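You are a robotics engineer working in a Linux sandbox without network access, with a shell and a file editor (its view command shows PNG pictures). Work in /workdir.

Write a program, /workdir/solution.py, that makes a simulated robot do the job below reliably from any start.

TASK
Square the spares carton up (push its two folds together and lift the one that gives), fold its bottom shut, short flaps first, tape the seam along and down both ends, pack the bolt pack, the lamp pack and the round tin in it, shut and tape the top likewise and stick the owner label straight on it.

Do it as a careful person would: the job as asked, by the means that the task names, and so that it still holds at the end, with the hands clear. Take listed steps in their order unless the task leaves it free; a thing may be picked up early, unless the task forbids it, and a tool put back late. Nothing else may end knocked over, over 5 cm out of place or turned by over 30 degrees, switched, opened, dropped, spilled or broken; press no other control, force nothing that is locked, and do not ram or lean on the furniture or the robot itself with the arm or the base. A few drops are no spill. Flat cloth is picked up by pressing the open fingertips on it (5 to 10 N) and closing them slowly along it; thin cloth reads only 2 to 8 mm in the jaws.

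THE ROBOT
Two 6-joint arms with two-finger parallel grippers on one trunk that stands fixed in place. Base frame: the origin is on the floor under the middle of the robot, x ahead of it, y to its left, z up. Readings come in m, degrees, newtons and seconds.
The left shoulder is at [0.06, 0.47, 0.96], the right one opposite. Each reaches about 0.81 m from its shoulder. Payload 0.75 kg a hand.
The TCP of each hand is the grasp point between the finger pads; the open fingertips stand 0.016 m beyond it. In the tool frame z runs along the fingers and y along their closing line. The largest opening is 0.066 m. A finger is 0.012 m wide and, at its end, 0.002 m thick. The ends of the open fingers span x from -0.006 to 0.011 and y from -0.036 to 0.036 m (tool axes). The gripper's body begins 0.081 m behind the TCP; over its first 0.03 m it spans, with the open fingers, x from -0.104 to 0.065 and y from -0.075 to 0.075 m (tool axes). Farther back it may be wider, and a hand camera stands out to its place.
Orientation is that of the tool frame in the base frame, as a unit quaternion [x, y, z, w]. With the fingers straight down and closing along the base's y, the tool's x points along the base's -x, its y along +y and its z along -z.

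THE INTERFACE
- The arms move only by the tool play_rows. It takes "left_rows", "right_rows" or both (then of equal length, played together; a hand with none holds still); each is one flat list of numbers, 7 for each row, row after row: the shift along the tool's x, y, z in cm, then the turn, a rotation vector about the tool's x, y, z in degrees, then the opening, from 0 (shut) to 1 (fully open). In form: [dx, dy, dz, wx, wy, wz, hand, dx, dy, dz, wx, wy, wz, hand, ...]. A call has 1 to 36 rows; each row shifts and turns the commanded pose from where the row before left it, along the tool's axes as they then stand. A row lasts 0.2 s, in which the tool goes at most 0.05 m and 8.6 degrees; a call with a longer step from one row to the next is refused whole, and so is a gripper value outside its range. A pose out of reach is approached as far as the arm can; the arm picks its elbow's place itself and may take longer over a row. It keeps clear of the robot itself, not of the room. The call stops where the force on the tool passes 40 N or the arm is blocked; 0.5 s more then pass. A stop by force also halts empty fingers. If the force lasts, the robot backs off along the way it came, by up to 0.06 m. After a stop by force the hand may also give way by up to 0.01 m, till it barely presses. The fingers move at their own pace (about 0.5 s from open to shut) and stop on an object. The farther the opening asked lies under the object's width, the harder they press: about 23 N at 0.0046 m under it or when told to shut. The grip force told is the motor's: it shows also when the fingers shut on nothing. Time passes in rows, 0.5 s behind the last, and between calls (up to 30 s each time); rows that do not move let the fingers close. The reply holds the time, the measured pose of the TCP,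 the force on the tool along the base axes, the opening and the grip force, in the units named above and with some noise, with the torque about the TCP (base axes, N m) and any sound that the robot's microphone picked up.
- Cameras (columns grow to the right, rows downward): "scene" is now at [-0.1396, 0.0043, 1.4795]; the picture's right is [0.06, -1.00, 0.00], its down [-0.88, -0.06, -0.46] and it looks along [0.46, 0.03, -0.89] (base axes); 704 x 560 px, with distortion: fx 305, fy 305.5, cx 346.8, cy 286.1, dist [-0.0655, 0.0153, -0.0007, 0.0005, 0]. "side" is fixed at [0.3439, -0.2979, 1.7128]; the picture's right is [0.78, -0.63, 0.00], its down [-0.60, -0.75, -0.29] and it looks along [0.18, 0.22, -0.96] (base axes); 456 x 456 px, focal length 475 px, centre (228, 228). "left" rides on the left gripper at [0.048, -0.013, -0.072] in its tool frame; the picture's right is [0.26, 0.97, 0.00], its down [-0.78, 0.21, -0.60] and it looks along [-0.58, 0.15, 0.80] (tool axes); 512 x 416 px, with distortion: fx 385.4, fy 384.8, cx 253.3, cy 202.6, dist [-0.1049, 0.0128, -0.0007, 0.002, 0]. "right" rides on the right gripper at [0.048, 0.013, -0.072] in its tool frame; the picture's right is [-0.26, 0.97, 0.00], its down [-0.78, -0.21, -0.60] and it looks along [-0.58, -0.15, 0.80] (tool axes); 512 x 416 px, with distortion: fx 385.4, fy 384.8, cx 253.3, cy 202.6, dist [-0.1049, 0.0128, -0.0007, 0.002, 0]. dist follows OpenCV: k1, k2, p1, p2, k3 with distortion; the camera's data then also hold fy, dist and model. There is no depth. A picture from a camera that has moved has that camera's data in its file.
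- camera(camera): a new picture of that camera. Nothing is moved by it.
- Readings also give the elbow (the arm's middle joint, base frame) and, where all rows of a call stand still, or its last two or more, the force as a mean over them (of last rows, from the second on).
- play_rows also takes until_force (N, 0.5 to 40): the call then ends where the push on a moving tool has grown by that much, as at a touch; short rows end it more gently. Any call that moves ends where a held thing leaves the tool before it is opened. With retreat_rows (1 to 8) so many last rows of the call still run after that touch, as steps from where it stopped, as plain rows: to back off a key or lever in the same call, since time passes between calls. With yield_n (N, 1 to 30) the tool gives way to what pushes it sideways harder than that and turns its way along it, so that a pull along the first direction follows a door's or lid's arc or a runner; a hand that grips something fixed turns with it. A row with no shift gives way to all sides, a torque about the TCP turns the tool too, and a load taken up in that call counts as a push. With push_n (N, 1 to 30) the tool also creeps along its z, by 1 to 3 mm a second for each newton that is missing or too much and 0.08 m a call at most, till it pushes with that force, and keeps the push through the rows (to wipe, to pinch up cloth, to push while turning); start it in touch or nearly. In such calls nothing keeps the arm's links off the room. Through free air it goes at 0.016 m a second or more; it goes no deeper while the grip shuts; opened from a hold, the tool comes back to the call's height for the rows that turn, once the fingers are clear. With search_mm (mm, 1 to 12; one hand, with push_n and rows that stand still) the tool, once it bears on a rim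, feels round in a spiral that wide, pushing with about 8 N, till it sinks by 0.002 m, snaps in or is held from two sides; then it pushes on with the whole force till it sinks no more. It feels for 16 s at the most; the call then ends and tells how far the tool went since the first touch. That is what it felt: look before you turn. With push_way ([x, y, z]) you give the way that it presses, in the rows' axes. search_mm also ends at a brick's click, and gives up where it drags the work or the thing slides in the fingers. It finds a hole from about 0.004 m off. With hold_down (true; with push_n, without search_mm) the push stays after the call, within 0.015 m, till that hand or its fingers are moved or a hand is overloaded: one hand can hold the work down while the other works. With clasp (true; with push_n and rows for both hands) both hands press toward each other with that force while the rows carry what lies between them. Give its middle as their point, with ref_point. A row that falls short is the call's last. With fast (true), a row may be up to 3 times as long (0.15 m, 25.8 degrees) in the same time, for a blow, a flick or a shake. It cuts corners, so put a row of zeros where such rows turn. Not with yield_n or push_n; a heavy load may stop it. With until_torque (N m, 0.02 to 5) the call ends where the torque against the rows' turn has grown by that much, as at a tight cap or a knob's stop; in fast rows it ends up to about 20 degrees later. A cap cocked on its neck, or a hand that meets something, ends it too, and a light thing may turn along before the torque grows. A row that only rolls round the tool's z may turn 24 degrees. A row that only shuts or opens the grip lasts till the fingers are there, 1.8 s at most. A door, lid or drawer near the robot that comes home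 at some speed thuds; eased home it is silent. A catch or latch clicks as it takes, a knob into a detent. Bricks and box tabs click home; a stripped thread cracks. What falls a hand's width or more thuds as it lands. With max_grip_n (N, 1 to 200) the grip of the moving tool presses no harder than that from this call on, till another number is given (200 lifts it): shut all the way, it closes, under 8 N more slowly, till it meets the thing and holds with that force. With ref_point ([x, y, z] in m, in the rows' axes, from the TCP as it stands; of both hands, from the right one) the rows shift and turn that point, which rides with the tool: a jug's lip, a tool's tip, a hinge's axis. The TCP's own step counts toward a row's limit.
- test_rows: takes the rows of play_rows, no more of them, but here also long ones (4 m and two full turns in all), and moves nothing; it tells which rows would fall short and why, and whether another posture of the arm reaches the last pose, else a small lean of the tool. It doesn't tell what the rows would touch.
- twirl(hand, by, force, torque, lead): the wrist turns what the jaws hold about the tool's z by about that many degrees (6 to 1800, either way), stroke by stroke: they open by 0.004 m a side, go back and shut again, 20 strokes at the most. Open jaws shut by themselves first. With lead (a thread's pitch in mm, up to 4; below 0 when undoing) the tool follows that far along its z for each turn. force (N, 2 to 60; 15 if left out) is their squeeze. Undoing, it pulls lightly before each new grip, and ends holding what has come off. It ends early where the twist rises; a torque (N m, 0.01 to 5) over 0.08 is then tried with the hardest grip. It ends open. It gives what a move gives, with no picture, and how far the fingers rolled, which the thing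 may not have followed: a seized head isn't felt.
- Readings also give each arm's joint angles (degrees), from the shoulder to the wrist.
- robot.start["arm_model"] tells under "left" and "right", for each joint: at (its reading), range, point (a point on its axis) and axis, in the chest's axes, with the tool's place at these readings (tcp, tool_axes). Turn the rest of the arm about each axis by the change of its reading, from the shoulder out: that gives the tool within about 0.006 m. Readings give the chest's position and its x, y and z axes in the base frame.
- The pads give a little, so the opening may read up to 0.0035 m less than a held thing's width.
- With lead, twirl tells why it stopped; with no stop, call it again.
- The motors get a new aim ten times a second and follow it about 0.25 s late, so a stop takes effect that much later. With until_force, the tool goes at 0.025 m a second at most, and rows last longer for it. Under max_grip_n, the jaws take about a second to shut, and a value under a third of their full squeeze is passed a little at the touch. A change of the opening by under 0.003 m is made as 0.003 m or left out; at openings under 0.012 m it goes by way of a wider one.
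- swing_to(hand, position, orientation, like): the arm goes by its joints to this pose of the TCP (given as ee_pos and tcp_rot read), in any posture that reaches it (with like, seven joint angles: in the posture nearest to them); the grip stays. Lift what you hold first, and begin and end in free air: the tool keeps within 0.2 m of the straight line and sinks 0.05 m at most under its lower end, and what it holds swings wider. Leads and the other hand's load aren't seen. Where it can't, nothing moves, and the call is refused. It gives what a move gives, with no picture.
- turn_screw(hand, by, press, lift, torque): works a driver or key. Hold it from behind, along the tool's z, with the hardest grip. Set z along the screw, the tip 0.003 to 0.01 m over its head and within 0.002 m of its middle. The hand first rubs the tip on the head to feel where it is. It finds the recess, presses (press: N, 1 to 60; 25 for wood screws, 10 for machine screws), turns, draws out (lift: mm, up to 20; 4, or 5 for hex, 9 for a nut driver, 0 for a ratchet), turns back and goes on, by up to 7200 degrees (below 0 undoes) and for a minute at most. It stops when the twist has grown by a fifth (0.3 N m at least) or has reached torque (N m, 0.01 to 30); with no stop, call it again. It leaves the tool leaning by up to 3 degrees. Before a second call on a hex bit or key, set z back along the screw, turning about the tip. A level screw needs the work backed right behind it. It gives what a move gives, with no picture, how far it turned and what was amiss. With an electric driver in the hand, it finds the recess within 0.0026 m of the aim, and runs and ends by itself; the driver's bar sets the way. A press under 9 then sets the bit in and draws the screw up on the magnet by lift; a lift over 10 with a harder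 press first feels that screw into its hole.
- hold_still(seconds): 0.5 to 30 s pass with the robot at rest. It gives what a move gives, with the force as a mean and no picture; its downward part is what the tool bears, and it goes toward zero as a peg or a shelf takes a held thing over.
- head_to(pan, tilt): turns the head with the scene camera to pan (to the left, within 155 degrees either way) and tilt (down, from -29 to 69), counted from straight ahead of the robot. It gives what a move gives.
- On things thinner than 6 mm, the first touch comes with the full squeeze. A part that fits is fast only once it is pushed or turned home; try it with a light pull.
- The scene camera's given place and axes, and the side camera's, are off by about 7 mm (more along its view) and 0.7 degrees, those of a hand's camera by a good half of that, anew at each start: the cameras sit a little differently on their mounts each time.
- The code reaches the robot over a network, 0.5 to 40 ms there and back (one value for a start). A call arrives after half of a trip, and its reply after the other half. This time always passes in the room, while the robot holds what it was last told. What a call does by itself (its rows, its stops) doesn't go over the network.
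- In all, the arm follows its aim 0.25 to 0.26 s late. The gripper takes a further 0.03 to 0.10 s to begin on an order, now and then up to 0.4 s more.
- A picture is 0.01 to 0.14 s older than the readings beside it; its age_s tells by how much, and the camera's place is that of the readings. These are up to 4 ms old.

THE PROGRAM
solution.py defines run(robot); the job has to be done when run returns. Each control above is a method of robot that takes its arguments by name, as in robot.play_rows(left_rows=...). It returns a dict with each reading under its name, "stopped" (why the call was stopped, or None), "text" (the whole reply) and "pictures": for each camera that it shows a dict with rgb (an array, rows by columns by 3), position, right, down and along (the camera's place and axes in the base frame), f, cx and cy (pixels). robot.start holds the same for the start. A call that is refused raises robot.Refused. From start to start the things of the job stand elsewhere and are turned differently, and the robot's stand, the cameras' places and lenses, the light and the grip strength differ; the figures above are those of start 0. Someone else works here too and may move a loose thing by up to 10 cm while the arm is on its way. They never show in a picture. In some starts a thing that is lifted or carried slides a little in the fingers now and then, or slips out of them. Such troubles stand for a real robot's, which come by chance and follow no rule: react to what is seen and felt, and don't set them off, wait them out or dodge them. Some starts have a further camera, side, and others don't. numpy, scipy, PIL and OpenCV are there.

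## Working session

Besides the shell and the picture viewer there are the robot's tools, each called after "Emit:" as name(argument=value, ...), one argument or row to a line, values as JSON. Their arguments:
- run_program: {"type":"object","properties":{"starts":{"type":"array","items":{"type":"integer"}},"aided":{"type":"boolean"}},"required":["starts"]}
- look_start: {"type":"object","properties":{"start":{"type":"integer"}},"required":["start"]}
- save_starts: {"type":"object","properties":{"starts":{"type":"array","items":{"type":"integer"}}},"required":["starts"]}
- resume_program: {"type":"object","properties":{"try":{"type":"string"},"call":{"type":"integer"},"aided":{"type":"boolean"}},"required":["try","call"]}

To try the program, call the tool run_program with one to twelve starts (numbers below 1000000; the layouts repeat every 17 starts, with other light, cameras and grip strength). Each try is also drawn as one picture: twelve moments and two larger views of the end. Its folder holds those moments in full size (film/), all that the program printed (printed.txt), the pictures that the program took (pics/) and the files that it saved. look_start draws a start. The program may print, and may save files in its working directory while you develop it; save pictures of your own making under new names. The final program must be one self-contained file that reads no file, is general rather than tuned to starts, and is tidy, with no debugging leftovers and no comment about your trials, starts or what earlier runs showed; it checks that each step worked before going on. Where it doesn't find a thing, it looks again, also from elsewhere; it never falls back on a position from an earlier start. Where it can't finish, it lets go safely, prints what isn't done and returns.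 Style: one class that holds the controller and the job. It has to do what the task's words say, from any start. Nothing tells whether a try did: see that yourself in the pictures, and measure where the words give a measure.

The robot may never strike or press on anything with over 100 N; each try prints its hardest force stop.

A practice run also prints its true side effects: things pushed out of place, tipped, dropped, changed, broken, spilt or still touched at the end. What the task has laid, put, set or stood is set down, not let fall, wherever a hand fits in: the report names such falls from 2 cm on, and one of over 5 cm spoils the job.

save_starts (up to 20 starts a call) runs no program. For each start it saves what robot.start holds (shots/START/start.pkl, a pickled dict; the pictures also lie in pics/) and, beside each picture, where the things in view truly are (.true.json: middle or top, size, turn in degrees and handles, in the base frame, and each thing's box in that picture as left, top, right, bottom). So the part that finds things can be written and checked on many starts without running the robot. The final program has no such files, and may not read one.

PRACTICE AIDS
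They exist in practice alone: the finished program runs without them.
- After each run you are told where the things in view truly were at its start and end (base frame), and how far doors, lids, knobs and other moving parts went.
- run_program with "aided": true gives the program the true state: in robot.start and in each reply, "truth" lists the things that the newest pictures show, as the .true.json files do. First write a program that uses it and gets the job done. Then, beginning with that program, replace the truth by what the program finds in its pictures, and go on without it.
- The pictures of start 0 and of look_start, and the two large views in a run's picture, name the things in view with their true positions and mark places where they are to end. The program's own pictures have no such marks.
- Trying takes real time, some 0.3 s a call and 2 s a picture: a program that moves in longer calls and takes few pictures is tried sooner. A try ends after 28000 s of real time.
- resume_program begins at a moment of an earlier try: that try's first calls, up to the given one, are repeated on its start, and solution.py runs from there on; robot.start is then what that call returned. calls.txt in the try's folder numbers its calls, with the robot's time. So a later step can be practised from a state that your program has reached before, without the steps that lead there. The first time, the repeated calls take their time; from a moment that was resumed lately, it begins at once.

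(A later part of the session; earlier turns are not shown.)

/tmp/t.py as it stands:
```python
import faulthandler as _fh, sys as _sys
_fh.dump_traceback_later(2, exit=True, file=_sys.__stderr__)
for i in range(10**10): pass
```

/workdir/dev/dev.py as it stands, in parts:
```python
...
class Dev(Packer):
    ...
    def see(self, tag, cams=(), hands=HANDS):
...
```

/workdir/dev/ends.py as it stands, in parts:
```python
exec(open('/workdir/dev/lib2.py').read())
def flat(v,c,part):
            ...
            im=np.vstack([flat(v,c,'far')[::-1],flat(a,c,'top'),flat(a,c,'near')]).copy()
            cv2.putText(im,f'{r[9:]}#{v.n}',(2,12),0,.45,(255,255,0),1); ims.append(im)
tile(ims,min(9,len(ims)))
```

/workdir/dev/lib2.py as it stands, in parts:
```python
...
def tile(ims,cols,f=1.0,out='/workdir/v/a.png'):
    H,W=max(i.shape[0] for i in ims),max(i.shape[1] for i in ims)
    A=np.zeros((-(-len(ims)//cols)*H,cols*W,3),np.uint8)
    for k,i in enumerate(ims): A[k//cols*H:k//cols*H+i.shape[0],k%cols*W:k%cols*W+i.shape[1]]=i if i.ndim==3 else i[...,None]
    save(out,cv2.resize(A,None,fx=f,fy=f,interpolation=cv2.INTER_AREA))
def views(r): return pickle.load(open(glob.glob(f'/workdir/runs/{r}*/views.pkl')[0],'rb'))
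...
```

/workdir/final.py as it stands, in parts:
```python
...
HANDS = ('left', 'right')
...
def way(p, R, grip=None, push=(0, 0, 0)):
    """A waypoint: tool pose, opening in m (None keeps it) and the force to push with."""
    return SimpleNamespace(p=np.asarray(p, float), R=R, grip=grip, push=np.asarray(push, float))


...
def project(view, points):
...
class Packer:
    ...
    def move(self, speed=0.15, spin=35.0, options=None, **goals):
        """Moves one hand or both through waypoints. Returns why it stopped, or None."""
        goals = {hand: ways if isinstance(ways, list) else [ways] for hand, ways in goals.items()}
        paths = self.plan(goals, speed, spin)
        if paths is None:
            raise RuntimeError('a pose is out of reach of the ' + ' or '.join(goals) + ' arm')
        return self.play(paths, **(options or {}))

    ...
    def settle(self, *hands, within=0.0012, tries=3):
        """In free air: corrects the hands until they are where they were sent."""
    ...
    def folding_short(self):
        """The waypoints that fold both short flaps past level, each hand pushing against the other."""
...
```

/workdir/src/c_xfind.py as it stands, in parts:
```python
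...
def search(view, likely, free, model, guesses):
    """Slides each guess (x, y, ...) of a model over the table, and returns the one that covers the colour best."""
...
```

```bash
cd /workdir && ./mkfinal >/dev/null; grep -h "calibration miss" runs/088*/printed.txt | tr '\n' ' '; echo; python3 dev/t.py 088_start214 -34 | grep -v "^chose" | cut -c1-250; echo; python3 dev/t.py 088_start219 0 | grep -v "^chose\|q 0.[6-9]" | cut -c1-250 | tail -42
```

```text
calibration miss 0.41 calibration miss 0.41 calibration miss 0.37 calibration miss 0.48 calibration miss 0.47 calibration miss 0.44 calibration miss 0.40 calibration miss 0.50 calibration miss 0.35 calibration miss 0.60 
== 088_start214
#360 [-0.136 -0.054 14. ] R[509 -83 959]e[-21 20 -4]F[8 5 -2]w0
#361 [-0.136 -0.01 17. ] R[499 -93 1006]e[-17 19 0]F[0 0 -6]w0
#362 [-0.142 0.028 4. ] R[567 -118 1044]e[0 2 1]F[-9 -4 -2]w0
gun in hand [-47. -17. 1. 46.] q 0.00
#363 in hand
#364 [-0.102 0.012 0. ] R[536 -107 1014]e[-6 1 -11]F[5 2 1]w0
#365 [-0.035 0.012 0. ] R[476 -80 995]e[-6 1 -21]F[8 5 -1]w0
#367 [0.116 0.012 12. ] L[414 20 826]e[-9 0 -13]F[2 -5 10]w0 R[307 -4 1009]e[-3 -1 -9]F[4 8 -1]w0 | C[444 4 772] h136 r-0 t0 s88 ft50 roun[512 -53 743]y-82 lamp[491 -3 747]y46 bolt[454 48 743]y-133
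#368 [0.146 -0.026 56. ] R[165 62 931]e[-3 1 4]F[1 -7 2]w0
#369 [0.136 -0.034 50. ] R[211 43 935]e[21 -8 3]F[-1 8 -3]w0
#370 [0.136 -0.022 50. ] R[203 31 949]e[18 -7 5]F[0 0 -5]w0
#371 [0.136 -0.062 49. ] R[204 29 905]e[18 -8 -1]F[-1 0 3]w0
#372 [0.136 -0.062 42. ] R[220 22 921]e[16 -8 3]F[-2 8 -3]w0
#373 [0.137 -0.062 37. ] R[231 17 929]e[16 -8 3]F[-1 8 -2]w0
#374 [0.138 -0.062 32. ] R[244 10 935]e[17 -8 3]F[0 7 -3]w0
#375 [0.14 -0.062 27. ] R[256 5 940]e[17 -8 3]F[1 8 -3]w0
#376 [0.186 0.04 20. ] R[222 39 1052]e[-1 3 8]F[0 2 -4]w0
#379 on its head L[425 49 901]e[2 0 12]F[3 -4 -3]w0 R[498 -444 867]e[1 -1 2]F[9 1 -2]w0 | C[443 8 772] h135 r-0 t0 s88 bt53 roun[510 -49 743]y-83 lamp[490 1 747]y45 bolt[454 53 743]y-133
roller [-561 200 -76] grip [-77 -15 118] [-41.0 -1.1 0] lean 90
#380 stopped in row 11 (right hand): force 40 N
#381 laid R[555 -450 784]e[0 0 0]F[1 0 1]w0
roller [-586 174 -77] grip [-54 -14 35] [-37.8 -1.1 0] lean 90
carton C[444 14 772] h136 r0 t0 s89 q 0.75
#385 seen R[546 -452 840]e[4 0 10]F[2 0 -4]w50
tape the seam [0.02 0.02 0.02 0.07]
tape the near end [0.02 0.02 0.03 0.05]
tape the far end [0.01 0.02 0.02 0.04]
gun [ 615.7 -446.6 -12.9] q 0.94 c 0.88
Traceback (most recent call last):
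part()
self.hold_flaps((70 90))
self.travel(left=[moved(ways[0] 0.03 * Z)] + ways)
raise RuntimeError(f'a pose is out of reach of the {hand} arm')
RuntimeError: a pose is out of reach of the left arm
Stopped as a pose is out of reach of the left arm. Not done: taping the top labelling

== 088_start219
calibration miss 0.50
#51 seen roun[432 443 735]y-144 lamp[383 -320 740]y-93 bolt[391 249 737]y104 owne[535 265 795]y-90
leaflet [814.6 -41.2 -0.5] q 1.00 c 0.79
label [526.8 264.4 -0.6] q 1.00 c 0.97
#54 dragged L[444 90 749]e[7 5 3]F[9 -5 4]w40 R[438 -195 750]e[5 0 3]F[9 5 5]w40 | C[458 -48 727] h91 r-0 t90 s2
#66 pushed L[446 164 737]e[1 0 0]F[-6 22 8]w0 R[448 -260 743]e[4 1 3]F[-5 -22 2]w46 lamp[346 -369 740]y-94
#67 gave R[449 -258 768]e[5 1 4]F[0 -20 -4]w46 | C[460 -46 740] h90 r-0 t90 s10
#68 55 R[450 -196 876]e[6 -5 6]F[-6 -10 3]w46 | C[459 -17 792] h90 r0 t90 s53
#71 square L[444 67 765]e[-1 2 -2]F[6 -3 -7]w0 R[449 -197 910]e[4 2 9]F[-5 -5 5]w46 | C[459 -67 825] h90 r8 t90 s97
#74 seen L[443 134 840]e[-2 0 0]F[0 1 -5]w0 R[446 -296 917]e[1 -1 0]F[0 1 -4]w46 | C[462 -74 763] h90 r-0 t90 s27
#80 scooped R[360 -92 851]e[1 -1 -1]F[-1 0 -5]w66 | C[475 -73 778] h93 r-0 t92 s36
#81 pinched R[363 -90 857]e[4 0 5]F[0 1 -3]w4 | C[478 -66 777] h87 r-0 t114 s2 bb-18
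#82 hangs R[387 -57 1031]e[2 -1 -2]F[-7 -7 -5]w2 | C[359 -43 894] h90 r-1 t8 s146 bb-8
#83 stands R[507 -57 987]e[2 -1 14]F[-11 -9 5]w3 | C[470 -42 857] h90 r-0 t1 s148
#86 seen R[508 -80 1031]e[3 -2 2]F[-12 -8 -4]w40 | C[467 -42 856] h90 r-0 t0 s148 bb-4
#91 pinched L[458 78 974]e[-1 -1 2]F[-10 9 0]w2 R[450 -160 972]e[-1 3 0]F[3 2 1]w2 | C[466 -39 857] h91 r-0 t0 s150
#95 seen L[442 111 1027]e[2 4 0]F[-11 10 -4]w40 R[439 -135 1027]e[-1 2 0]F[-10 -10 -4]w41 | C[454 -10 856] h93 r-0 t0 s92
#98 folded L[442 65 904]e[7 0 16]F[-9 9 13]w56 R[447 -77 920]e[4 11 31]F[-7 -7 21]w55 | C[462 -8 856] h161 r-0 t0 s153 ft-4 rb7
#100 folded L[436 65 905]e[7 -1 16]F[-5 6 14]w56 R[442 -83 905]e[6 4 17]F[-8 -8 13]w55 | C[477 -8 856] h177 r0 t0 s144 fb6
#102 folded L[431 66 905]e[9 1 16]F[-6 7 13]w56 R[433 -82 904]e[4 5 15]F[-7 -8 12]w56 | C[477 -7 856] h-179 r0 t0 s143
#104 folded L[424 66 904]e[9 0 16]F[-5 6 13]w56 R[425 -82 903]e[3 5 15]F[-5 -5 13]w56 | C[472 -6 856] h-179 r0 t0 s143 bb2
Traceback (most recent call last):
part()
self.fold_short_flaps()
raise RuntimeError('a short flap does not go down')
RuntimeError: a short flap does not go down
Stopped as a short flap does not go down. Not done: folding the bottom shut taping the bottom packing folding the top shut taping the top labelling
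```

```bash
cd /workdir && grep -n "" runs/088_start219/printed.txt | grep -A12 "#91 pinched" | cut -c1-220 | sed 's/  */ /g'; grep -c . runs/088_start219/printed.txt; echo; python3 dev/t.py 088_start214 318 360 | grep -v "^chose" | cut -c1-270; cat > /tmp/c6.py <<'E'
exec(open('/workdir/dev/lib2.py').read())
import sys
ims=[]
for a in sys.argv[1:]:
    r,lo,hi=a.split(':')
    for v in views(r):
        if v.camera=='scene' and int(lo)<=v.n<=int(hi):
            c=project(v,[.45,-.03,.85]).astype(int); im=cv2.resize(np.clip(v.rgb[c[1]-105:c[1]+95,c[0]-130:c[0]+130]*1.3,0,255).astype(np.uint8),None,fx=1.6,fy=1.6,interpolation=cv2.INTER_CUBIC)
            cv2.putText(im,f'{r[9:]}#{v.n}',(2,16),0,.6,(255,255,0),1); ims.append(im)
tile(ims,4)
E
cp /tmp/c6.py dev/sc.py; rm -f v/a.png; python3 dev/sc.py 088_start219:84:100 088_start214:325:365
```

```text
158:#91 pinched L[458 78 974]e[-1 -1 2]F[-10 9 0]w2 R[450 -160 972]e[-1 3 0]F[3 2 1]w2 | C[466 -39 857] h91 r-0 t0 s150 bb-4
159: carton by scene: C[443 -11 856] h92 r0 t0 s91 q 0.75
160:#95 seen L[442 111 1027]e[2 4 0]F[-11 10 -4]w40 R[439 -135 1027]e[-1 2 0]F[-10 -10 -4]w41 | C[454 -10 856] h93 r-0 t0 s92 bb-4
161: carton by scene: C[444 -11 856] h91 r0 t0 s91 q 0.76
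162:#98 folded L[442 65 904]e[7 0 16]F[-9 9 13]w56 R[447 -77 920]e[4 11 31]F[-7 -7 21]w55 | C[462 -8 856] h161 r-0 t0 s153 bb-5 ft-4 rb7
163:#100 folded L[436 65 905]e[7 -1 16]F[-5 6 14]w56 R[442 -83 905]e[6 4 17]F[-8 -8 13]w55 | C[477 -8 856] h177 r0 t0 s144 fb6 lb-3
164:#102 folded L[431 66 905]e[9 1 16]F[-6 7 13]w56 R[433 -82 904]e[4 5 15]F[-7 -8 12]w56 | C[477 -7 856] h-179 r0 t0 s143 fb4 ft-2 lb-2
165:#104 folded L[424 66 904]e[9 0 16]F[-5 6 13]w56 R[425 -82 903]e[3 5 15]F[-5 -5 13]w56 | C[472 -6 856] h-179 r0 t0 s143 bb2 fb4 ft-2
166:Traceback (most recent call last):
167: File "solution.py", line 2094, in work
168: part()
169: ~~~~^^
170: File "solution.py", line 1673, in shut
177

== 088_start214
#322 pinched L[496 78 887]e[-1 -2 -4]F[0 0 1]w2 R[321 -83 890]e[-1 -1 -2]F[0 1 4]w2 rt95 lamp[435 -50 747]y-1 bolt[447 12 743]y-180
#327 held L[371 68 946]e[1 -1 1]F[0 0 -4]w40 R[452 -151 835]e[1 1 7]F[1 0 13]w26 | C[416 -54 772] h155 r0 t0 s88 lt91 roun[498 -86 743]y-63 lamp[461 -45 747]y65 bolt[410 -9 743]y-114
#329 folded L[501 -9 820]e[2 3 -1]F[-1 7 17]w66 bt90
#332 folded R[443 -141 818]e[0 -3 -1]F[-9 -11 19]w66 ft90
#336 astride L[388 -34 843]e[1 2 0]F[-8 16 28]w55
gun by right: [ 581.5 -443.1 -11.5] q 0.96 c 0.72
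gun by right: [ 586.5 -444.2 -11.7] q 0.94 c 0.95
#347 gripped R[529 -450 748]e[-3 1 -2]F[-2 -1 3]w22
carton C[419 -52 772] h156 r0 t0 s90 q 0.87
#349 stopped in row 6 (right hand): the held thing left the tool; the commanded pose is now the measured one
#351 raised R[491 -441 881]e[4 0 10]F[8 0 -2]w0 lamp[463 -46 747]y65 bolt[412 -9 743]y-114
#353 lifted R[464 -436 981]e[2 0 12]F[8 0 0]w0
gun in hand [-47. -17. 1. 46.] q 0.00
#355 in hand R[518 -95 1064]e[0 2 18]F[-3 -3 -2]w0
#356 [-0.151 -0.056 8. ] R[564 -118 974]e[2 -1 14]F[-8 -3 0]w0
#360 [-0.136 -0.054 14. ] R[509 -83 959]e[-21 20 -4]F[8 5 -2]w0
```

View /workdir/v/a.png

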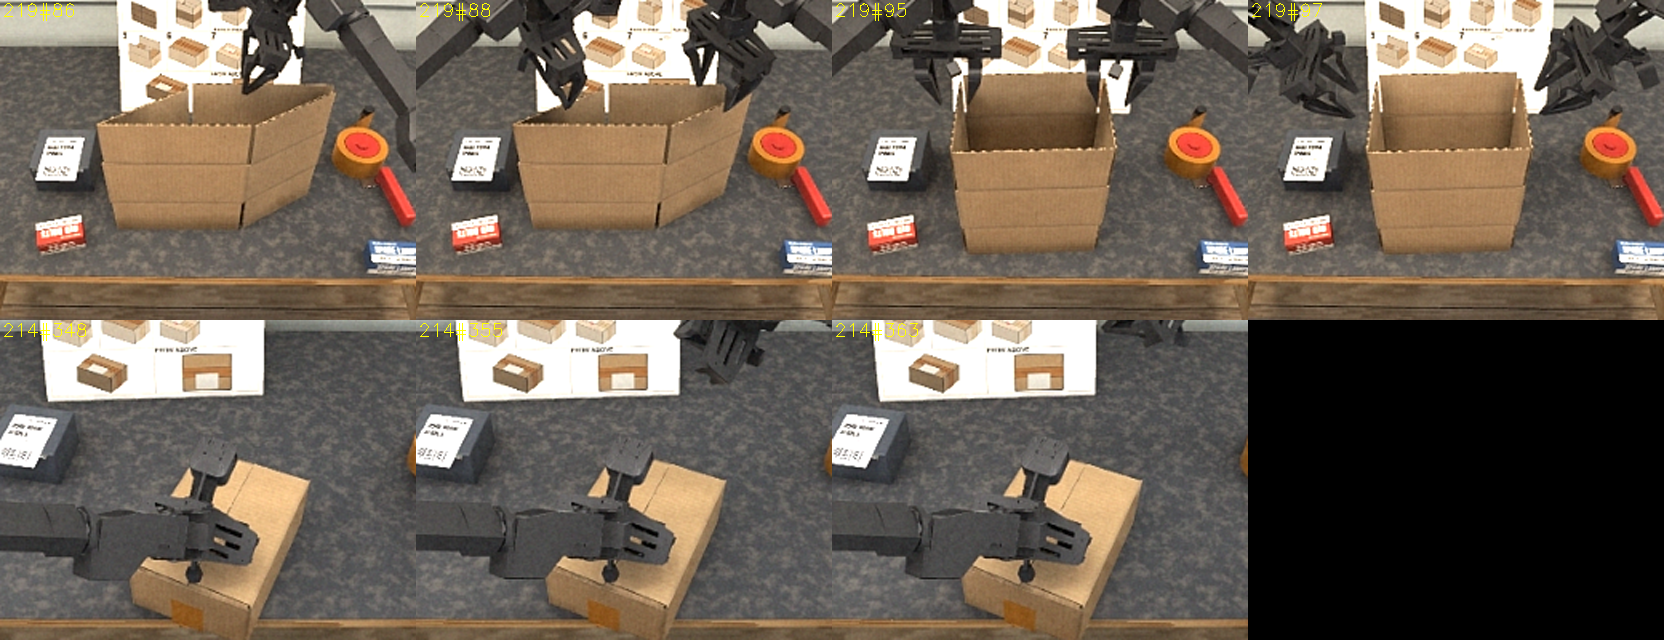

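```bash
cd /workdir && cat dev/r.py; for d in runs/08[3-8]*; do f=$d/printed.txt; grep -q " folded " $f 2>/dev/null || continue; python3 - $f <<'E'
import re,sys
L=[l for l in open(sys.argv[1]) if l.startswith('#')]
k=next(i for i,l in enumerate(L) if ' folded ' in l)
def c(l):
    m=re.search(r'\| (C.*)',l); return m[1][:75] if m else '-'
print(sys.argv[1][5:17].ljust(13),c(L[k-1]),'=>',c(L[k]))
E
done | sed 's/  */ /g; s/r-*0 t0 //g' | cut -c1-170; cat > dev/x.py <<'E'
def main(b):
    arcs = b.folding_short()[0]
    b.settle(*HANDS, within=0.003)
    ways = {hand: [way(w.p - 0.004 * X, w.R, w.grip, w.push) for w in arc] for hand, arc in arcs.items()}
    for k in range(1, 8):
        b.move(speed=0.06, **{hand: w[k] for hand, w in ways.items()})
        b.see(f'k{k}', ['scene'])
E
echo "RESUME=('088_start219', 97)" > dev/r.py; ./mk dev/x.py dev/r.py
```

```text
RESUME = ('078_start43', 391)
083_start18/ C[438 -11 856] h92 s91 bb-3 => C[438 -11 856] h92 s91 bb-3 lb128 rb129
083_start19/ C[428 -19 856] h90 s91 => C[428 -17 856] h91 s91 lb127 rb124
083_start25/ C[439 -11 856] h92 s92 bb-4 => C[439 -11 856] h92 s92 bb-4 lb125 rb128
083_start27/ C[439 -17 856] h91 s92 => C[439 -17 856] h91 s92 lb128 rb126
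083_start30/ C[441 -7 856] h92 s92 bb-2 => C[441 -7 856] h92 s92 bb-2 lb125 rb128
083_start46/ C[441 -12 856] h91 s91 => C[441 -11 856] h91 s91 lb127 rb127
083_start58/ C[444 -14 856] h90 s91 => C[443 -12 856] h91 s91 lb125 rb127
084_start27/ C[441 -17 856] h91 s92 => C[441 -17 856] h91 s92 lb128 rb126
084_start28/ C[444 -15 856] h93 s93 bb-5 => C[445 -14 856] h94 s92 bb-5 lb128 rb126
084_start31/ C[439 -11 856] h92 s92 bb-4 => C[438 -14 856] h92 s92 bb-4 lb126 rb126
084_start32/ C[456 -16 856] h92 s92 => C[456 -15 856] h92 s92 lb126 rb128
084_start33/ C[436 -10 856] h92 s92 => C[436 -9 856] h92 s92 lb127 rb124
084_start51/ C[440 -13 856] h91 s92 bb-2 => C[439 -12 856] h92 s92 bb-2 lb123 rb128
086_start204 C[436 -17 856] h90 s91 bb-5 => C[435 -17 856] h90 s92 bb-5 lb122 rb127
088_start210 C[427 -17 856] h90 s91 bb-2 => C[426 -18 856] h91 s92 bb-2 lb125 rb127
088_start211 C[432 -12 856] h89 s89 bb-4 => C[432 -11 856] h89 s90 bb-4 lb128 rb127
088_start212 C[446 -7 856] h92 s92 => C[446 -6 856] h92 s92 ft2 lb125 rb127
088_start213 C[439 -13 856] h90 s91 bb-4 => C[437 -16 856] h90 s92 bb-4 lb128 rb129
088_start214 C[439 -18 856] h89 s90 bb-4 => C[439 -18 856] h89 s90 bb-4 lb126 rb126
088_start215 C[443 -15 856] h92 s92 bb-4 => C[441 -17 856] h93 s92 bb-4 lb128 rb124
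088_start216 C[435 -12 856] h90 s90 => C[434 -14 856] h91 s91 lb128 rb126
088_start219 C[454 -10 856] h93 s92 bb-4 => C[462 -8 856] h161 s153 bb-5 ft-4 rb7
088_start221 C[435 -14 856] h91 s92 bb-2 => C[435 -14 856] h92 s92 bb-2 lb129 rb127
088_start223 C[433 -18 856] h91 s92 => C[434 -15 856] h92 s92 lb128 rb126
```

Emit:
resume_program(
  try="088_start219",
  call=97,
  aided=true,
)

```text
start 219: the program ran to its end; ended at 211 s after 14 calls; force stops 0; side effects: spares carton left bottom is still touched; spares carton right bottom is still touched; picture: runs/089_start219/film.png
truly, at the start (base frame, m): spares carton middle [0.495, 0.05, 0.722], turned -90.0 degrees; bolt pack middle [0.391, 0.249, 0.737], turned 104.0 degrees; spares carton inside top [0.45, 0.05, 0.808], turned -90.0 degrees; lamp pack middle [0.383, -0.32, 0.74], turned -93.0 degrees; round tin middle [0.432, 0.443, 0.735], turned -144.0 degrees; owner label middle [0.535, 0.265, 0.795], turned -90.0 degrees; label feeder middle [0.561, 0.265, 0.757], turned -90.0 degrees; spares carton back bottom flap middle [0.401, -0.12, 0.732], turned to 0.0 degrees (shut 90.0, open 0.0); spares carton front bottom flap middle [0.401, 0.05, 0.722], turned to 0.0 degrees (shut 90.0, open 0.0); spares carton back wall middle [0.495, -0.12, 0.732], turned to 178.0 degrees (shut 90.0, open 0.0); spares carton left bottom flap middle [0.405, 0.085, 0.729], turned to 0.0 degrees (shut 90.0, open 0.0); spares carton left wall middle [0.495, 0.085, 0.729], turned to 2.0 degrees (shut 90.0, open 0.0); spares carton left top flap middle [0.585, 0.085, 0.729], turned to 0.0 degrees (shut 90.0, open 0.0); spares carton back top flap middle [0.589, -0.12, 0.732], turned to 0.0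 degrees (shut 90.0, open 0.0)
truly, at the end (base frame, m): spares carton middle [0.368, -0.012, 0.856], turned -85.0 degrees; bolt pack middle [0.391, 0.249, 0.737], turned 104.0 degrees; spares carton inside top [0.454, -0.004, 0.901], turned -85.0 degrees; lamp pack middle [0.346, -0.369, 0.74], turned -94.0 degrees; round tin middle [0.432, 0.443, 0.735], turned -144.0 degrees; owner label middle [0.535, 0.265, 0.795], turned -90.0 degrees; spares carton right bottom flap middle [0.463, -0.086, 0.903], turned to 90.8 degrees (shut 90.0, open 0.0); spares carton left bottom flap middle [0.447, 0.071, 0.902], turned to 91.7 degrees (shut 90.0, open 0.0); spares carton left wall middle [0.445, 0.114, 0.856], turned to 87.8 degrees (shut 90.0, open 0.0); spares carton right wall middle [0.465, -0.129, 0.856], turned to 87.8 degrees (shut 90.0, open 0.0); spares carton back bottom flap middle [0.545, -0.004, 0.95], turned to -4.8 degrees (shut 90.0, open 0.0); spares carton front bottom flap middle [0.367, -0.012, 0.95], turned to -1.5 degrees (shut 90.0, open 0.0); spares carton back wall middle [0.541, -0.004, 0.856], turned to 92.2 degrees (shut 90.0, open 0.0); spares carton left top flap middle [0.445, 0.115, 0.767], turned to -1.4 degrees (shut 90.0, open 0.0); spares carton back top flap middle [0.54, -0.004, 0.763], turned to 1.4 degrees (shut 90.0, open 0.0); spares carton front top flap middle [0.369, -0.012, 0.763], turned to 0.9 degrees (shut 90.0, open 0.0)
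truly, parts that move: spares carton back bottom flap turns from 90 (shut) to 0 (open) degrees: 0 at the start, -18.5 to 0.4 on the way, -4.8 at the end; spares carton front bottom flap turns from 90 (shut) to 0 (open) degrees: 0 at the start, -3.4 to 0.6 on the way, -1.5 at the end; spares carton back wall turns from 90 (shut) to 0 (open) degrees: 178 at the start, 82.9 to 178 on the way, 92.2 at the end; spares carton left bottom flap turns from 90 (shut) to 0 (open) degrees: 0 at the start, -0.1 to 91.7 on the way, 91.7 at the end; spares carton left wall turns from 90 (shut) to 0 (open) degrees: 2 at the start, 2 to 97.1 on the way, 87.8 at the end; spares carton left top flap turns from 90 (shut) to 0 (open) degrees: 0 at the start, -2.1 to 0 on the way, -1.4 at the end; spares carton back top flap turns from 90 (shut) to 0 (open) degrees: 0 at the start, -1 to 1.6 on the way, 1.4 at the end; spares carton front top flap turns from 90 (shut) to 0 (open) degrees: 0 at the start, 0 to 2.5 on the way, 0.9 at the end
#99 k1 L[434 147 968]e[0 3 0]F[0 0 3]w56 R[443 -164 969]e[-1 2 1]F[1 0 4]w56 | C[454 -10 856] h93 r-0 t0 s92 bb-4
#101 k2 L[436 132 972]e[1 4 -1]F[-7 6 -1]w56 R[443 -149 972]e[0 1 0]F[-7 -7 -2]w56 | C[455 -7 856] h95 r0 t0 s94 bb-4 lb2 rb2
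#103 k3 L[439 119 972]e[4 6 -1]F[-8 10 -1]w56 R[446 -136 973]e[3 -3 0]F[-6 -10 -2]w56 | C[455 -7 856] h95 r0 t0 s94 bb-4 lb14 rb14
#105 k4 L[441 104 968]e[6 8 -2]F[-7 9 0]w56 R[448 -123 968]e[4 -5 -1]F[-6 -10 -1]w55 | C[454 -8 856] h95 r-0 t0 s95 bb-4 lb28 rb28
#107 k5 L[441 86 956]e[6 9 -1]F[-8 11 2]w57 R[448 -104 956]e[5 -6 -1]F[-6 -11 0]w55 | C[454 -8 856] h95 r-0 t0 s95 bb-4 fb-2 lb48 rb49
#109 k6 L[443 74 940]e[7 10 1]F[-7 12 5]w57 R[447 -92 937]e[4 -7 -2]F[-7 -11 2]w56 | C[455 -8 856] h95 r0 t0 s94 bb-4 bt2 fb-3 lb68 rb71
#111 k7 L[444 67 920]e[8 8 0]F[-6 9 2]w56 R[446 -84 921]e[3 -4 0]F[-6 -9 3]w56 | C[455 -8 856] h95 r-0 t0 s92 bb-5 lb92 rb91
```

```bash
cd /workdir && wc -l src/*.py && cat src/j_tape.py
```

```text
   153 src/a_geom.py
   138 src/b_camera.py
   112 src/c_world.py
   189 src/c_xfind.py
   241 src/d_motion.py
   130 src/e_see.py
   146 src/f_plan.py
   141 src/g_find.py
   223 src/h_square.py
   198 src/i_fold.py
   187 src/j_tape.py
   117 src/k_pack.py
    82 src/l_label.py
    41 src/m_job.py
  2098 total

    # ----------------------------------------------------------------- taping

    def gun_ways(self, spot, held):
        """The waypoints that take the lying gun by a spot of its handle and raise it on its head; the hand's swivel.

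        On the way to the third one the gun turns in the jaws, until the fingers lean along the handle by `held`."""
        gun, options = self.things['gun'], []
        for tilt, swivel in itertools.product((0, 6, 12, 20), range(0, -43, -2)):
            G = rz(swivel) @ gun.R
            hold = way(gun.p + gun.R @ spot, G @ gun_grip(spot, tilt).R, 0.05)
            ways = [moved(hold, 0.08 * Z), hold]
            for share, over in ((0, 0), (0.33, 0), (0.67, 0), (1, 0), (1.4, 0.05)):
                pitch = held - tilt + share * (64 - held + tilt)
                p = hold.p - G[:, 0] * max(0, hold.p[0] - 0.47) * min(1, pitch / 64)
                p[2] = TABLE - 0.002 + over - ((GUN_SKIN - spot) @ ry(pitch)[2]).min()
                ways.append(way(p, rz(-50 * share) @ G @ ry(pitch) @ gun_grip(spot, held).R, 0.0))
            options.append((1e-4 * abs(swivel) + 2e-4 * tilt, ways, (ways, swivel)))
        return self.choose('right', options, self.around('gun'), 0.008)

    def carry_gun(self, spot, tilt):
        """Notes how the hand sits on the gun."""
        arm = self.arm['right']
        grip = self.gun_grip = gun_grip(spot, tilt)
        arm.load = (GUN_MASS, (GUN_BALANCE - grip.p) @ grip.R)
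        arm.held, arm.nose = (GUN_SKIN - grip.p) @ grip.R, (ROLLER - grip.p) @ grip.R

    def leave_gun(self, ways, spot):
        """Lets go of the lying gun, held by a spot of its handle, and notes its place."""
        self.jaws(200, right=0.05)
        self.move(right=ways[0])
        G = rz(heading(np.cross(Z, ways[1].R[:, 1])))
        self.things['gun'] = way(ways[1].p - G @ spot, G)

    def take_gun(self):
        """Takes the gun with the fingers leant along its handle, so that they can keep it from twisting.

        If it lies far from any heading that the wrist can take, a first grip turns it."""
        tilt, spot = 35 if self.box.p[2] > TABLE + HIGH else 41, GUN_GRIP - 0.018 * X
        if self.gun_ways(GUN_GRIP, tilt)[1] < -20:
            self.leave_gun(self.grasp('right', 'gun', lambda: self.gun_ways(spot, tilt), 0.022, 200)[0], spot)
        ways, _ = self.grasp('right', 'gun', lambda: self.gun_ways(GUN_GRIP, tilt), 0.022, 10)
        self.locate_carton(self.look('scene'))
        self.arm['right'].load = (GUN_MASS / 2, O)
        self.move(right=ways[2], speed=0.06)
        self.note('raised')
        self.jaws(200, right=0.0)
        self.carry_gun(GUN_GRIP, tilt)
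        self.note('regripped')
        self.move(right=ways[3:], speed=0.08)
        self.note('lifted')

    def see_gun_in_hand(self):
        """Looks how the gun has settled in the jaws; it never slides back into them."""
        (p, R), grip, view = self.pose('right'), self.gun_grip, self.look('scene')

        def model(x):
            return [p + (part - x[:3]) @ gun_grip(x[:3], x[3]).R @ R.T for part in KINDS['gun'].parts]

        sight = (view, coloured(view, KINDS['gun'].colours), view.free)
        x, quality = max((fit_outline([sight], model, [*grip.p, grip.tilt + more], (0.008, 0.001, 0.004, 8))
                          for more in (5, 15, -5)), key=lambda fit: fit[1])
        self.note(f'  gun in hand {(x * [1000, 1000, 1000, 1]).round(1)} q {quality:.2f}', None)
        if quality > 0.4:
            self.carry_gun([np.clip(x[0], -0.07, min(grip.p[0] - 0.003, -0.053)), *x[1:3]], x[3])
        self.note('in hand')

    def put_gun_back(self):
        ways, _ = self.gun_ways(self.gun_grip.p, self.gun_grip.tilt)
        self.travel(but=('gun',), right=ways[:1:-1])
        self.move(right=ways[-2:1:-1], speed=0.08)
        self.note('on its head')
        self.unload('right')
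        self.move(right=moved(ways[1], 0, 0.0), speed=0.06, options={'max_grip_n': 10})
        self.note('laid')
        self.leave_gun(ways, self.gun_grip.p)

    def roller_at(self, along, height, lean, push=(0, 0), across=0.0):
        """The waypoint that sets the gun's roller over the seam, its handle leant the way of the run.

        A push on an end of the carton twists the gun about the fingers, so the hand turns that much against it."""
        run, grip = self.box.R[:, 0], self.gun_grip
        G = frame(np.cross(Z, run), x=-Z * cos(lean) - run * sin(lean))
        spot = self.box.p + self.box.R @ [along, across, HIGH / 2 + BOARD / 2 + height]
        return way(spot + G @ (grip.p - ROLLER), G @ grip.R @ rz(2.4 * push[0]), None, push[0] * run + push[1] * Z)

    def roll(self, *stops, speed=0.04):
        """Takes the roller through stops given as for roller_at. Tells whether the gun is then untwisted."""
        self.move(speed=speed, spin=22, right=[self.roller_at(*stop) for stop in stops])
        self.note(f'{np.round(stops[-1][:3], 3)}')
        return self.width('right') < 0.0227

    def stray(self):
        """How far the pressed roller lies beside the seam; the twist that takes it there also spreads the jaws."""
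        return np.interp(self.width('right'), (0.0228, 0.0236, 0.0256, 0.0265), (-0.014, -0.002, 0.011, 0.016))

    def start_tape(self, force):
        """Lays the tape up the far end and onto the top, clear of the step where the long flaps end.

        With the roller on the top, the hand's height tells how far the gun stands out of it."""
        r, far = ROLLER_RADIUS, -LONG / 2 - BOARD - ROLLER_RADIUS
        beside = [(far - 0.02, 0.035, 24), (far - 0.02, -0.005, 16), (far - 0.015, -0.056, 8)]
        self.travel(but=('gun',), right=[self.roller_at(*stop) for stop in
                                         (*beside, (far, r, 0), (-far, r, 15), (-far, -0.06, 52))])
        self.see_gun_in_hand()
        self.roll(*beside, speed=0.1)
        self.settle('right')
        self.roll((far, -0.056, 8, (1, 0)), (far, -0.054, 14, (force, 0)))
        across = -self.stray()
        self.roll((far, -0.054, 14, (force, 0), across), (far, -0.01, 17, (force, 0), across))
        self.roll((far - 0.012, -0.002, 8), (far - 0.006, r + 0.016, 4))
        self.see_gun_in_hand()
        if not any(self.roll((far - 0.006, r + over, 4), (far + 0.027, r + over, 0), (far + 0.034, r, 0, (0.5, -6)))
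                   for over in (0.016, 0.032)):
            raise RuntimeError('the gun catches on the carton')
        longer = np.clip(self.miss('right')[2] + 0.0015, -0.012, 0.022)
        self.carry_gun(self.gun_grip.p - longer * X, self.gun_grip.tilt)
        self.roll((far + 0.036, r, 0, (0.5, -7)), (-0.035, r, 0, (0.5, -7)))

    def end_tape(self, force):
        """Lays the tape on to the near end and down it, and cuts it with the blade."""
        r, near = ROLLER_RADIUS, LONG / 2 + BOARD + ROLLER_RADIUS
        self.roll((near - 0.042, r, 4, (0.5, -7)), (near - 0.02, r, 12, (0, -4)), speed=0.05)
        if not any(self.roll((near + out - 0.01, r + out - 0.01, 35), (near + out, 0.002, 52), (near + out, -0.026, 56))
                   for out in (0.01, 0.024)):
            raise RuntimeError('the gun catches on the carton')
        self.roll((near, -0.027, 56, (-1, 0)), (near, -0.034, 50, (-force, 0)))
        press = ((-force, 0), -self.stray())
        self.roll((near, -0.032, 50, *press), (near, -0.022, 50, *press))
        self.roll((near, -0.062, 49, *press), speed=0.03)
        for lean in (42, 37, 32, 27):
            self.roll((near + 3e-4 * (42 - lean), -0.062, lean, (-4.5, 0), press[1]))
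            if 'snap' in self.sounds:
                break
        self.roll((near + 0.04, -0.052, 40), (near + 0.05, 0.04, 20), speed=0.08)

    def tape_seam(self, force):
        """Rolls the tape up the far end, along the seam and down the near end, pressing on the ends with this force."""
        self.start_tape(force)
        w = flap(self.box, 3, -42)
        rest = self.flap_push(3, 90, frame(w.along * sin(-20) - w.reach * cos(-20), y=w.face), 0.0, 0.03, 0.02)
        self.move(speed=0.08, left=[self.shifted('left', 0.015 * Z), moved(rest, 0.015 * Z), rest,
                                    way(rest.p, rest.R, push=-12 * Z)])
        self.end_tape(force)

    def tape_gaps(self):
        """Looks at the seam and both ends, and names those where the tape's line looks like the board beside it."""
        def spots(along, down):
            line = np.column_stack(np.broadcast_arrays(along, 0.0, (HIGH + BOARD) / 2 - down))
            return self.box.p + (line + np.outer((-0.009, 0.009, -0.05, 0.05), Y)[:, None]) @ self.box.R.T

        end, downs, scene = LONG / 2 + BOARD, np.linspace(0.012, 0.034, 6), self.look('scene')
        eyes = [self.box.p + self.box.R @ [-0.21, across, 0.15] for across in (0.12, 0.16, 0.08)]
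        far, gaps = self.inspect('right', spots(-end, downs).mean((0, 1)), eyes), []
        for part, view, points in (('the seam', scene, spots(np.linspace(-0.11, 0.11, 23), 0.0)),
                                   ('the near end', scene, spots(end, downs)),
                                   ('the far end', far, spots(-end, downs))):
            tint = tints(view, points)
            change = np.linalg.norm(tint[:2, None] - tint[None, 2:], axis=-1).max(1).mean(0)
            self.note(f'  tape {part} {np.sort(change)[[0, 1, 2, -1]].round(2)}', None)
            if (change < 0.07).mean() > 0.2:
                gaps.append(part)
        return gaps

    def tape(self):
        """Tapes the flaps that the left hand holds shut and puts the gun back; once more if tape is missing."""
        for again in range(3):
            if again:
                self.travel(right=None)
                self.find('gun', hands=('right',))
            if not self.arm['left'].push.any():
                self.hold_flaps((70, 90))
            try:
                self.take_gun()
                self.tape_seam(5.0 + again / 2)
            except RuntimeError:
                if len(self.arm['right'].held) or again == 2:
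                    raise
                self.release('right')
                continue
            self.move(left=self.shifted('left', [0, 0.03, 0.05]))
            self.put_gun_back()
            self.travel(left=None)
            self.find_carton()
            if not self.tape_gaps():
                return
        raise RuntimeError('the tape does not cover the seam and both ends')
```

```bash
cd /workdir && cat src/i_fold.py
```

```text
    def pinch(self, box, hold, fold=0.0):
        """The waypoint of a hand that pinches an upper flap, given as (flap, place along it, slant, side)."""
        k, along, slant, side = hold
        return moved(self.flap_grip(box, k, fold, slant, side, 0.0, 0.033), along * wall(box, k).along)

    def leading(self, places, stages):
        """The waypoints that pinch two flaps, given as (flap, place along it, slants, sides), and lead the carton."""
        box, holds, ways = self.box, {}, {}
        path = [box, *(carton(stage.p + 0.007 * Z, stage.R, stage.skew) for stage in (box, *stages)), stages[-1]]
        for hand, (k, along, slants, sides) in places.items():
            options = []
            for side, slant, bend in itertools.product(sides, slants, (0, 10)):
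                held = [self.pinch(stage, (k, along, slant, side), -bend) for stage in path]
                held = [self.eased(hand, moved(held[0], 0.055 * Z, JAW)), moved(held[0], 0, JAW), *held[1:]]
                cost = 1e-4 * (abs(slant) + 3 * bend)
                options.append((cost, held, (held, (k, along, slant, side))))
            ways[hand], holds[hand] = self.choose(hand, options, [])
        return ways, holds

    def lead_by_flaps(self, places, stages):
        """Leads the carton through stages by two opposite flaps, and returns how they are held."""
        for _ in range(3):
            ways, holds = self.approach_carton(lambda: self.leading(places, stages))
            self.settle(*HANDS, within=0.003)
            self.move(speed=0.08, **{hand: w[1] for hand, w in ways.items()})
            self.jaws(left=0.0, right=0.0)
            self.note('pinched')
            if min(map(self.width, HANDS)) > 0.0015:
                self.move(speed=0.08, **{hand: w[2:] for hand, w in ways.items()})
                self.box = carton(stages[-1].p, stages[-1].R, stages[-1].skew, self.box.flaps)
                return holds
            self.let_go(*HANDS)
            self.travel(left=None, right=None)
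            self.find_carton(skews=[self.box.skew + more for more in (-10, 0, 10)])
        raise RuntimeError("the carton's flaps cannot be taken")

    def let_go(self, *hands):
        """Opens the jaws and draws them off a flap."""
        self.jaws(**{hand: 0.04 for hand in hands})
        self.move(**{hand: self.eased(hand, self.shifted(hand, 0.055 * unit(Z - self.aim(hand)[1][:, 2])))
                     for hand in hands})

    def true_up(self):
        """Bends the corners past square, so that they stay square."""
        places = {hand: (k, 0.0, range(-24, 25, 8), (1, -1)) for hand, k in zip(HANDS, (0, 2))}
        past = 28.0
        for _ in range(3):
            self.lead_by_flaps(places, [carton([self.depth - 0.01, -0.015, self.box.p[2]], rz(90), skew)
                                        for skew in (90, past, 90)])
            self.let_go(*HANDS)
            self.find_carton(skews=(80, 90, 100))
            if abs(self.box.skew - 90) < 8:
                return
            past = max(15.0, past - (self.box.skew - 90)) if self.box.skew > 90 else 140.0
        raise RuntimeError('the carton does not stay square')

    def turn_carton(self, x, y, yaw):
        return self.lead_by_flaps({'left': (3, 0.082, (-45, -30, -15), (1, -1)), 'right': (1, 0.075, (0,), (-1,))},
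                                  [carton([x, y, self.box.p[2]], rz(yaw))])

    # ------------------------------------------------------ folding the flaps

    def flap_push(self, k, fold, R, grip, radius, aside=0.0, force=0.0):
        """The waypoint at which the fingers bear on the outside of upper flap k, a tip so far from its crease."""
        w = flap(self.box, k, fold)
        radius -= abs(R[:, 1] @ w.reach) * grip / 2
        points = (finger_skin(grip) - TIP * Z) @ R.T
        over = points[(0.02 < points @ w.reach + radius) & (points @ w.reach + radius < FLAP)]
        spot = w.hinge + w.reach * radius + w.along * aside + w.face * (BOARD / 2 - (over @ w.face).min())
        return tip_way(spot, R, grip, -force * w.face)

    def folding_short(self):
        """The waypoints that fold both short flaps past level, each hand pushing against the other."""
        ways = {}
        for hand, k in (('left', 0), ('right', 2)):
            out, arc = wall(self.box, k).out, []
            for fold in (-15, 0, 15, 30, 50, 70, 90, 110, 126):
                lean = np.interp(fold, (0, 90, 130), (32, 15, 6))
                R = frame(-Z * cos(lean) - out * sin(lean), x=-out)
                arc.append(self.flap_push(k, fold, R, 0.056, 0.056, force=2.0 * (fold > 0)))
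            ways[hand] = [self.eased(hand, moved(arc[0], 0.05 * Z))] + arc
        return [ways]

    def fold_short_flaps(self):
        """Folds both short flaps; a hand that lands on a long flap's edge backs off and tries beside it."""
        arcs, aside = self.approach_carton(self.folding_short)[0], dict.fromkeys(HANDS, -0.004)
        self.settle(*HANDS, within=0.003)
        for blind in (1, -2, 3, 0):
            ways = {hand: [way(w.p + aside[hand] * X, w.R, w.grip, w.push) for w in arc] for hand, arc in arcs.items()}
            stopped = self.move(speed=0.06, **{hand: w[1:] for hand, w in ways.items()})
            self.note('folded')
            stuck = [hand for hand in HANDS
                     if self.miss(hand)[2] > 0.012 or stopped and f'{hand} hand' in self.reply['text']]
            for hand in stuck:
                aside[hand] += 0.007 * (blind if stopped else -np.sign(self.miss(hand)[0]))
            self.move(speed=0.1, **{hand: [moved(back, 0) for back in w[-2:0 if stuck else 3:-1]]
                                    for hand, w in ways.items()})
            if not stuck:
                self.box.flaps[0, [0, 2]] = 62
                return
        raise RuntimeError('a short flap does not go down')

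    def astride(self, hold, lean, grip, inside, height, push=(0, 0, 0)):
        """The waypoint of a hand astride an upper flap, by the place of the outer fingertip from the crease."""
        k, along, slant, side = hold
        w = flap(self.box, k, lean)
        R = frame(w.along * sin(slant) - w.reach * cos(slant), y=side * w.face)
        spot = w.hinge + along * w.along - inside * w.out + height * Z - w.face * grip / 2
        low = min((R @ [x, 0, 0] for x in (-0.002, 0.009)), key=lambda corner: corner[2])
        return tip_way(spot - low, R, grip, push)

    def outer_push(self, hold, fold, lean, grip, force, radius=0.06):
        """The waypoint at which the outer finger of a hand astride a flap pushes it in."""
        return self.astride(hold, lean, grip, radius * sin(fold) - 0.002 * cos(fold),
                            radius * cos(fold) + 0.002 * sin(fold), -force * flap(self.box, hold[0], fold).face)

    def crease_left_flap(self):
        """Squeezes the left short flap against its wall, so that it springs back no higher than level."""
        options = []
        for side, slant, along in itertools.product((1, -1), (8, 12, 16), (0.008, 0.016, 0.024)):
            hold = (0, -side * along, -side * slant, side)
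            ways = [self.astride(hold, lean, JAW, -0.02, height)
                    for lean, height in ((-12, 0.1), (-5, 0.03), (0, 0.0), (0, -0.028))]
            options.append((1e-4 * slant, ways, (ways, hold)))
        ways, hold = self.choose('left', options, panels(self.box)[5:8:2], 0.01)
        self.travel(right=None, left=ways)
        self.settle('left', within=0.003)
        self.move(speed=0.07, left=ways[1:] + [self.astride(hold, 0, grip, -0.002 - 4 * grip ** 2, -0.028)
                                               for grip in np.linspace(0.06, 0.0, 9)])
        self.jaws(left=0.0)
        self.note('squeezed')
        self.move(speed=0.08, left=[self.astride(hold, 0, grip, -0.006, -0.028) for grip in (0.02, 0.035, 0.05)]
                  + [moved(w, 0, 0.05) for w in ways[2::-1]])
        self.box.flaps[0, 0] = 90

    def fold_over_edge(self, hand, k, along):
        """Folds a long flap with the inner finger of the open hand; the outer one ends on the wall, as a stop."""
        def arc(R, start=0, force=8):
            ways = [self.flap_push(k, fold, R, JAW, 0.054 - start / 6000, along, (force - fold / 45) * (fold > start))
                    for fold in (start - 12, *range(start, 91, 15))]
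            return [moved(ways[0], 0.045 * Z), *ways, way(ways[-1].p, R, push=-8 * Z)]

        w, options = flap(self.box, k, -34), []
        for side, slant in itertools.product((1, -1), range(-36, 37, 9)):
            ways = arc(frame(w.along * sin(slant) - w.reach * cos(slant), y=side * w.face))
            options.append((1e-4 * abs(slant), ways, ways))
        first = ways = self.choose(hand, options, self.other_arm(hand) + self.around('carton'))
        self.travel(**{hand: ways})
        for _ in range(3):
            self.settle(hand, within=0.003)
            stuck = self.move(speed=0.06, **{hand: ways[1:]}) or self.miss(hand)[2] > 0.008
            self.note('folded')
            if not stuck and self.miss(hand) @ w.out < 0.03:
                self.box.flaps[0, k] = 90
                return first[:-1]
            ways = arc(first[0].R, 30, 6) if stuck else arc(first[0].R, 0, 11)
            self.move(speed=0.06, **{hand: [way(self.pose(hand)[0] + 0.02 * (w.out + Z), first[0].R), ways[0]]})
        raise RuntimeError('a long flap does not go down')

    def fold_long_flaps(self, right):
        """With both long flaps pinched: folds them over the short ones, and leaves a left finger on each."""
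        self.let_go('left')
        self.jaws(right=0.026)
        self.box.flaps[0, 2] = 90
        for _ in range(3):
            self.move(speed=0.05, right=[self.astride(right, 0, 0.026, -0.004, height) for height in (0.05, -0.01)])
            self.note('held')
            if np.linalg.norm(self.miss('right')) < 0.015:
                break
            self.move(speed=0.05, right=self.shifted('right', 0.05 * Z))
            self.locate_carton(self.look('scene'))
        first = self.fold_over_edge('left', 3, -0.06)
        self.move(right=self.eased('right', self.astride(right, 0, 0.026, -0.012, 0.11)))
        second = self.fold_over_edge('right', 1, 0.06)
        self.move(speed=0.08, left=[moved(w, 0) for w in first[-2:3:-1]])
        self.box.flaps[0, 3] = 45
        self.hold_flaps((30, 45, 60, 75, 90))
        self.move(right=moved(second[3], 0.015 * Z))

    def hold_flaps(self, folds):
        """Pushes the left long flap down through these folds, until a left finger bears on each long flap."""
        ways = [self.outer_push((3, 0.03, -42, 1), fold, 0, 0.055, max(0, fold - 45) / 7.5, 0.06) for fold in folds]
        self.travel(left=[moved(ways[0], 0.03 * Z)] + ways)
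        self.move(speed=0.06, left=ways + [way(ways[-1].p, ways[-1].R, push=-8 * Z)])
        self.move(left=way(ways[-1].p, ways[-1].R, push=-np.clip(34 - self.force('left')[2], 6, 15) * Z))
        self.box.flaps[0] = 90
        self.note('astride')
        if np.linalg.norm(self.miss('left')) > 0.016:
            raise RuntimeError('the long flaps do not lie shut')

    def shut(self):
        """Folds the upper flaps shut, the short ones first; the left hand stays on them."""
        self.fold_short_flaps()
        self.locate_carton(self.look('scene'))
        self.crease_left_flap()
        self.locate_carton(self.look('scene'))
        self.fold_long_flaps(self.turn_carton(0.418, -0.05, SEAM)['right'])
```

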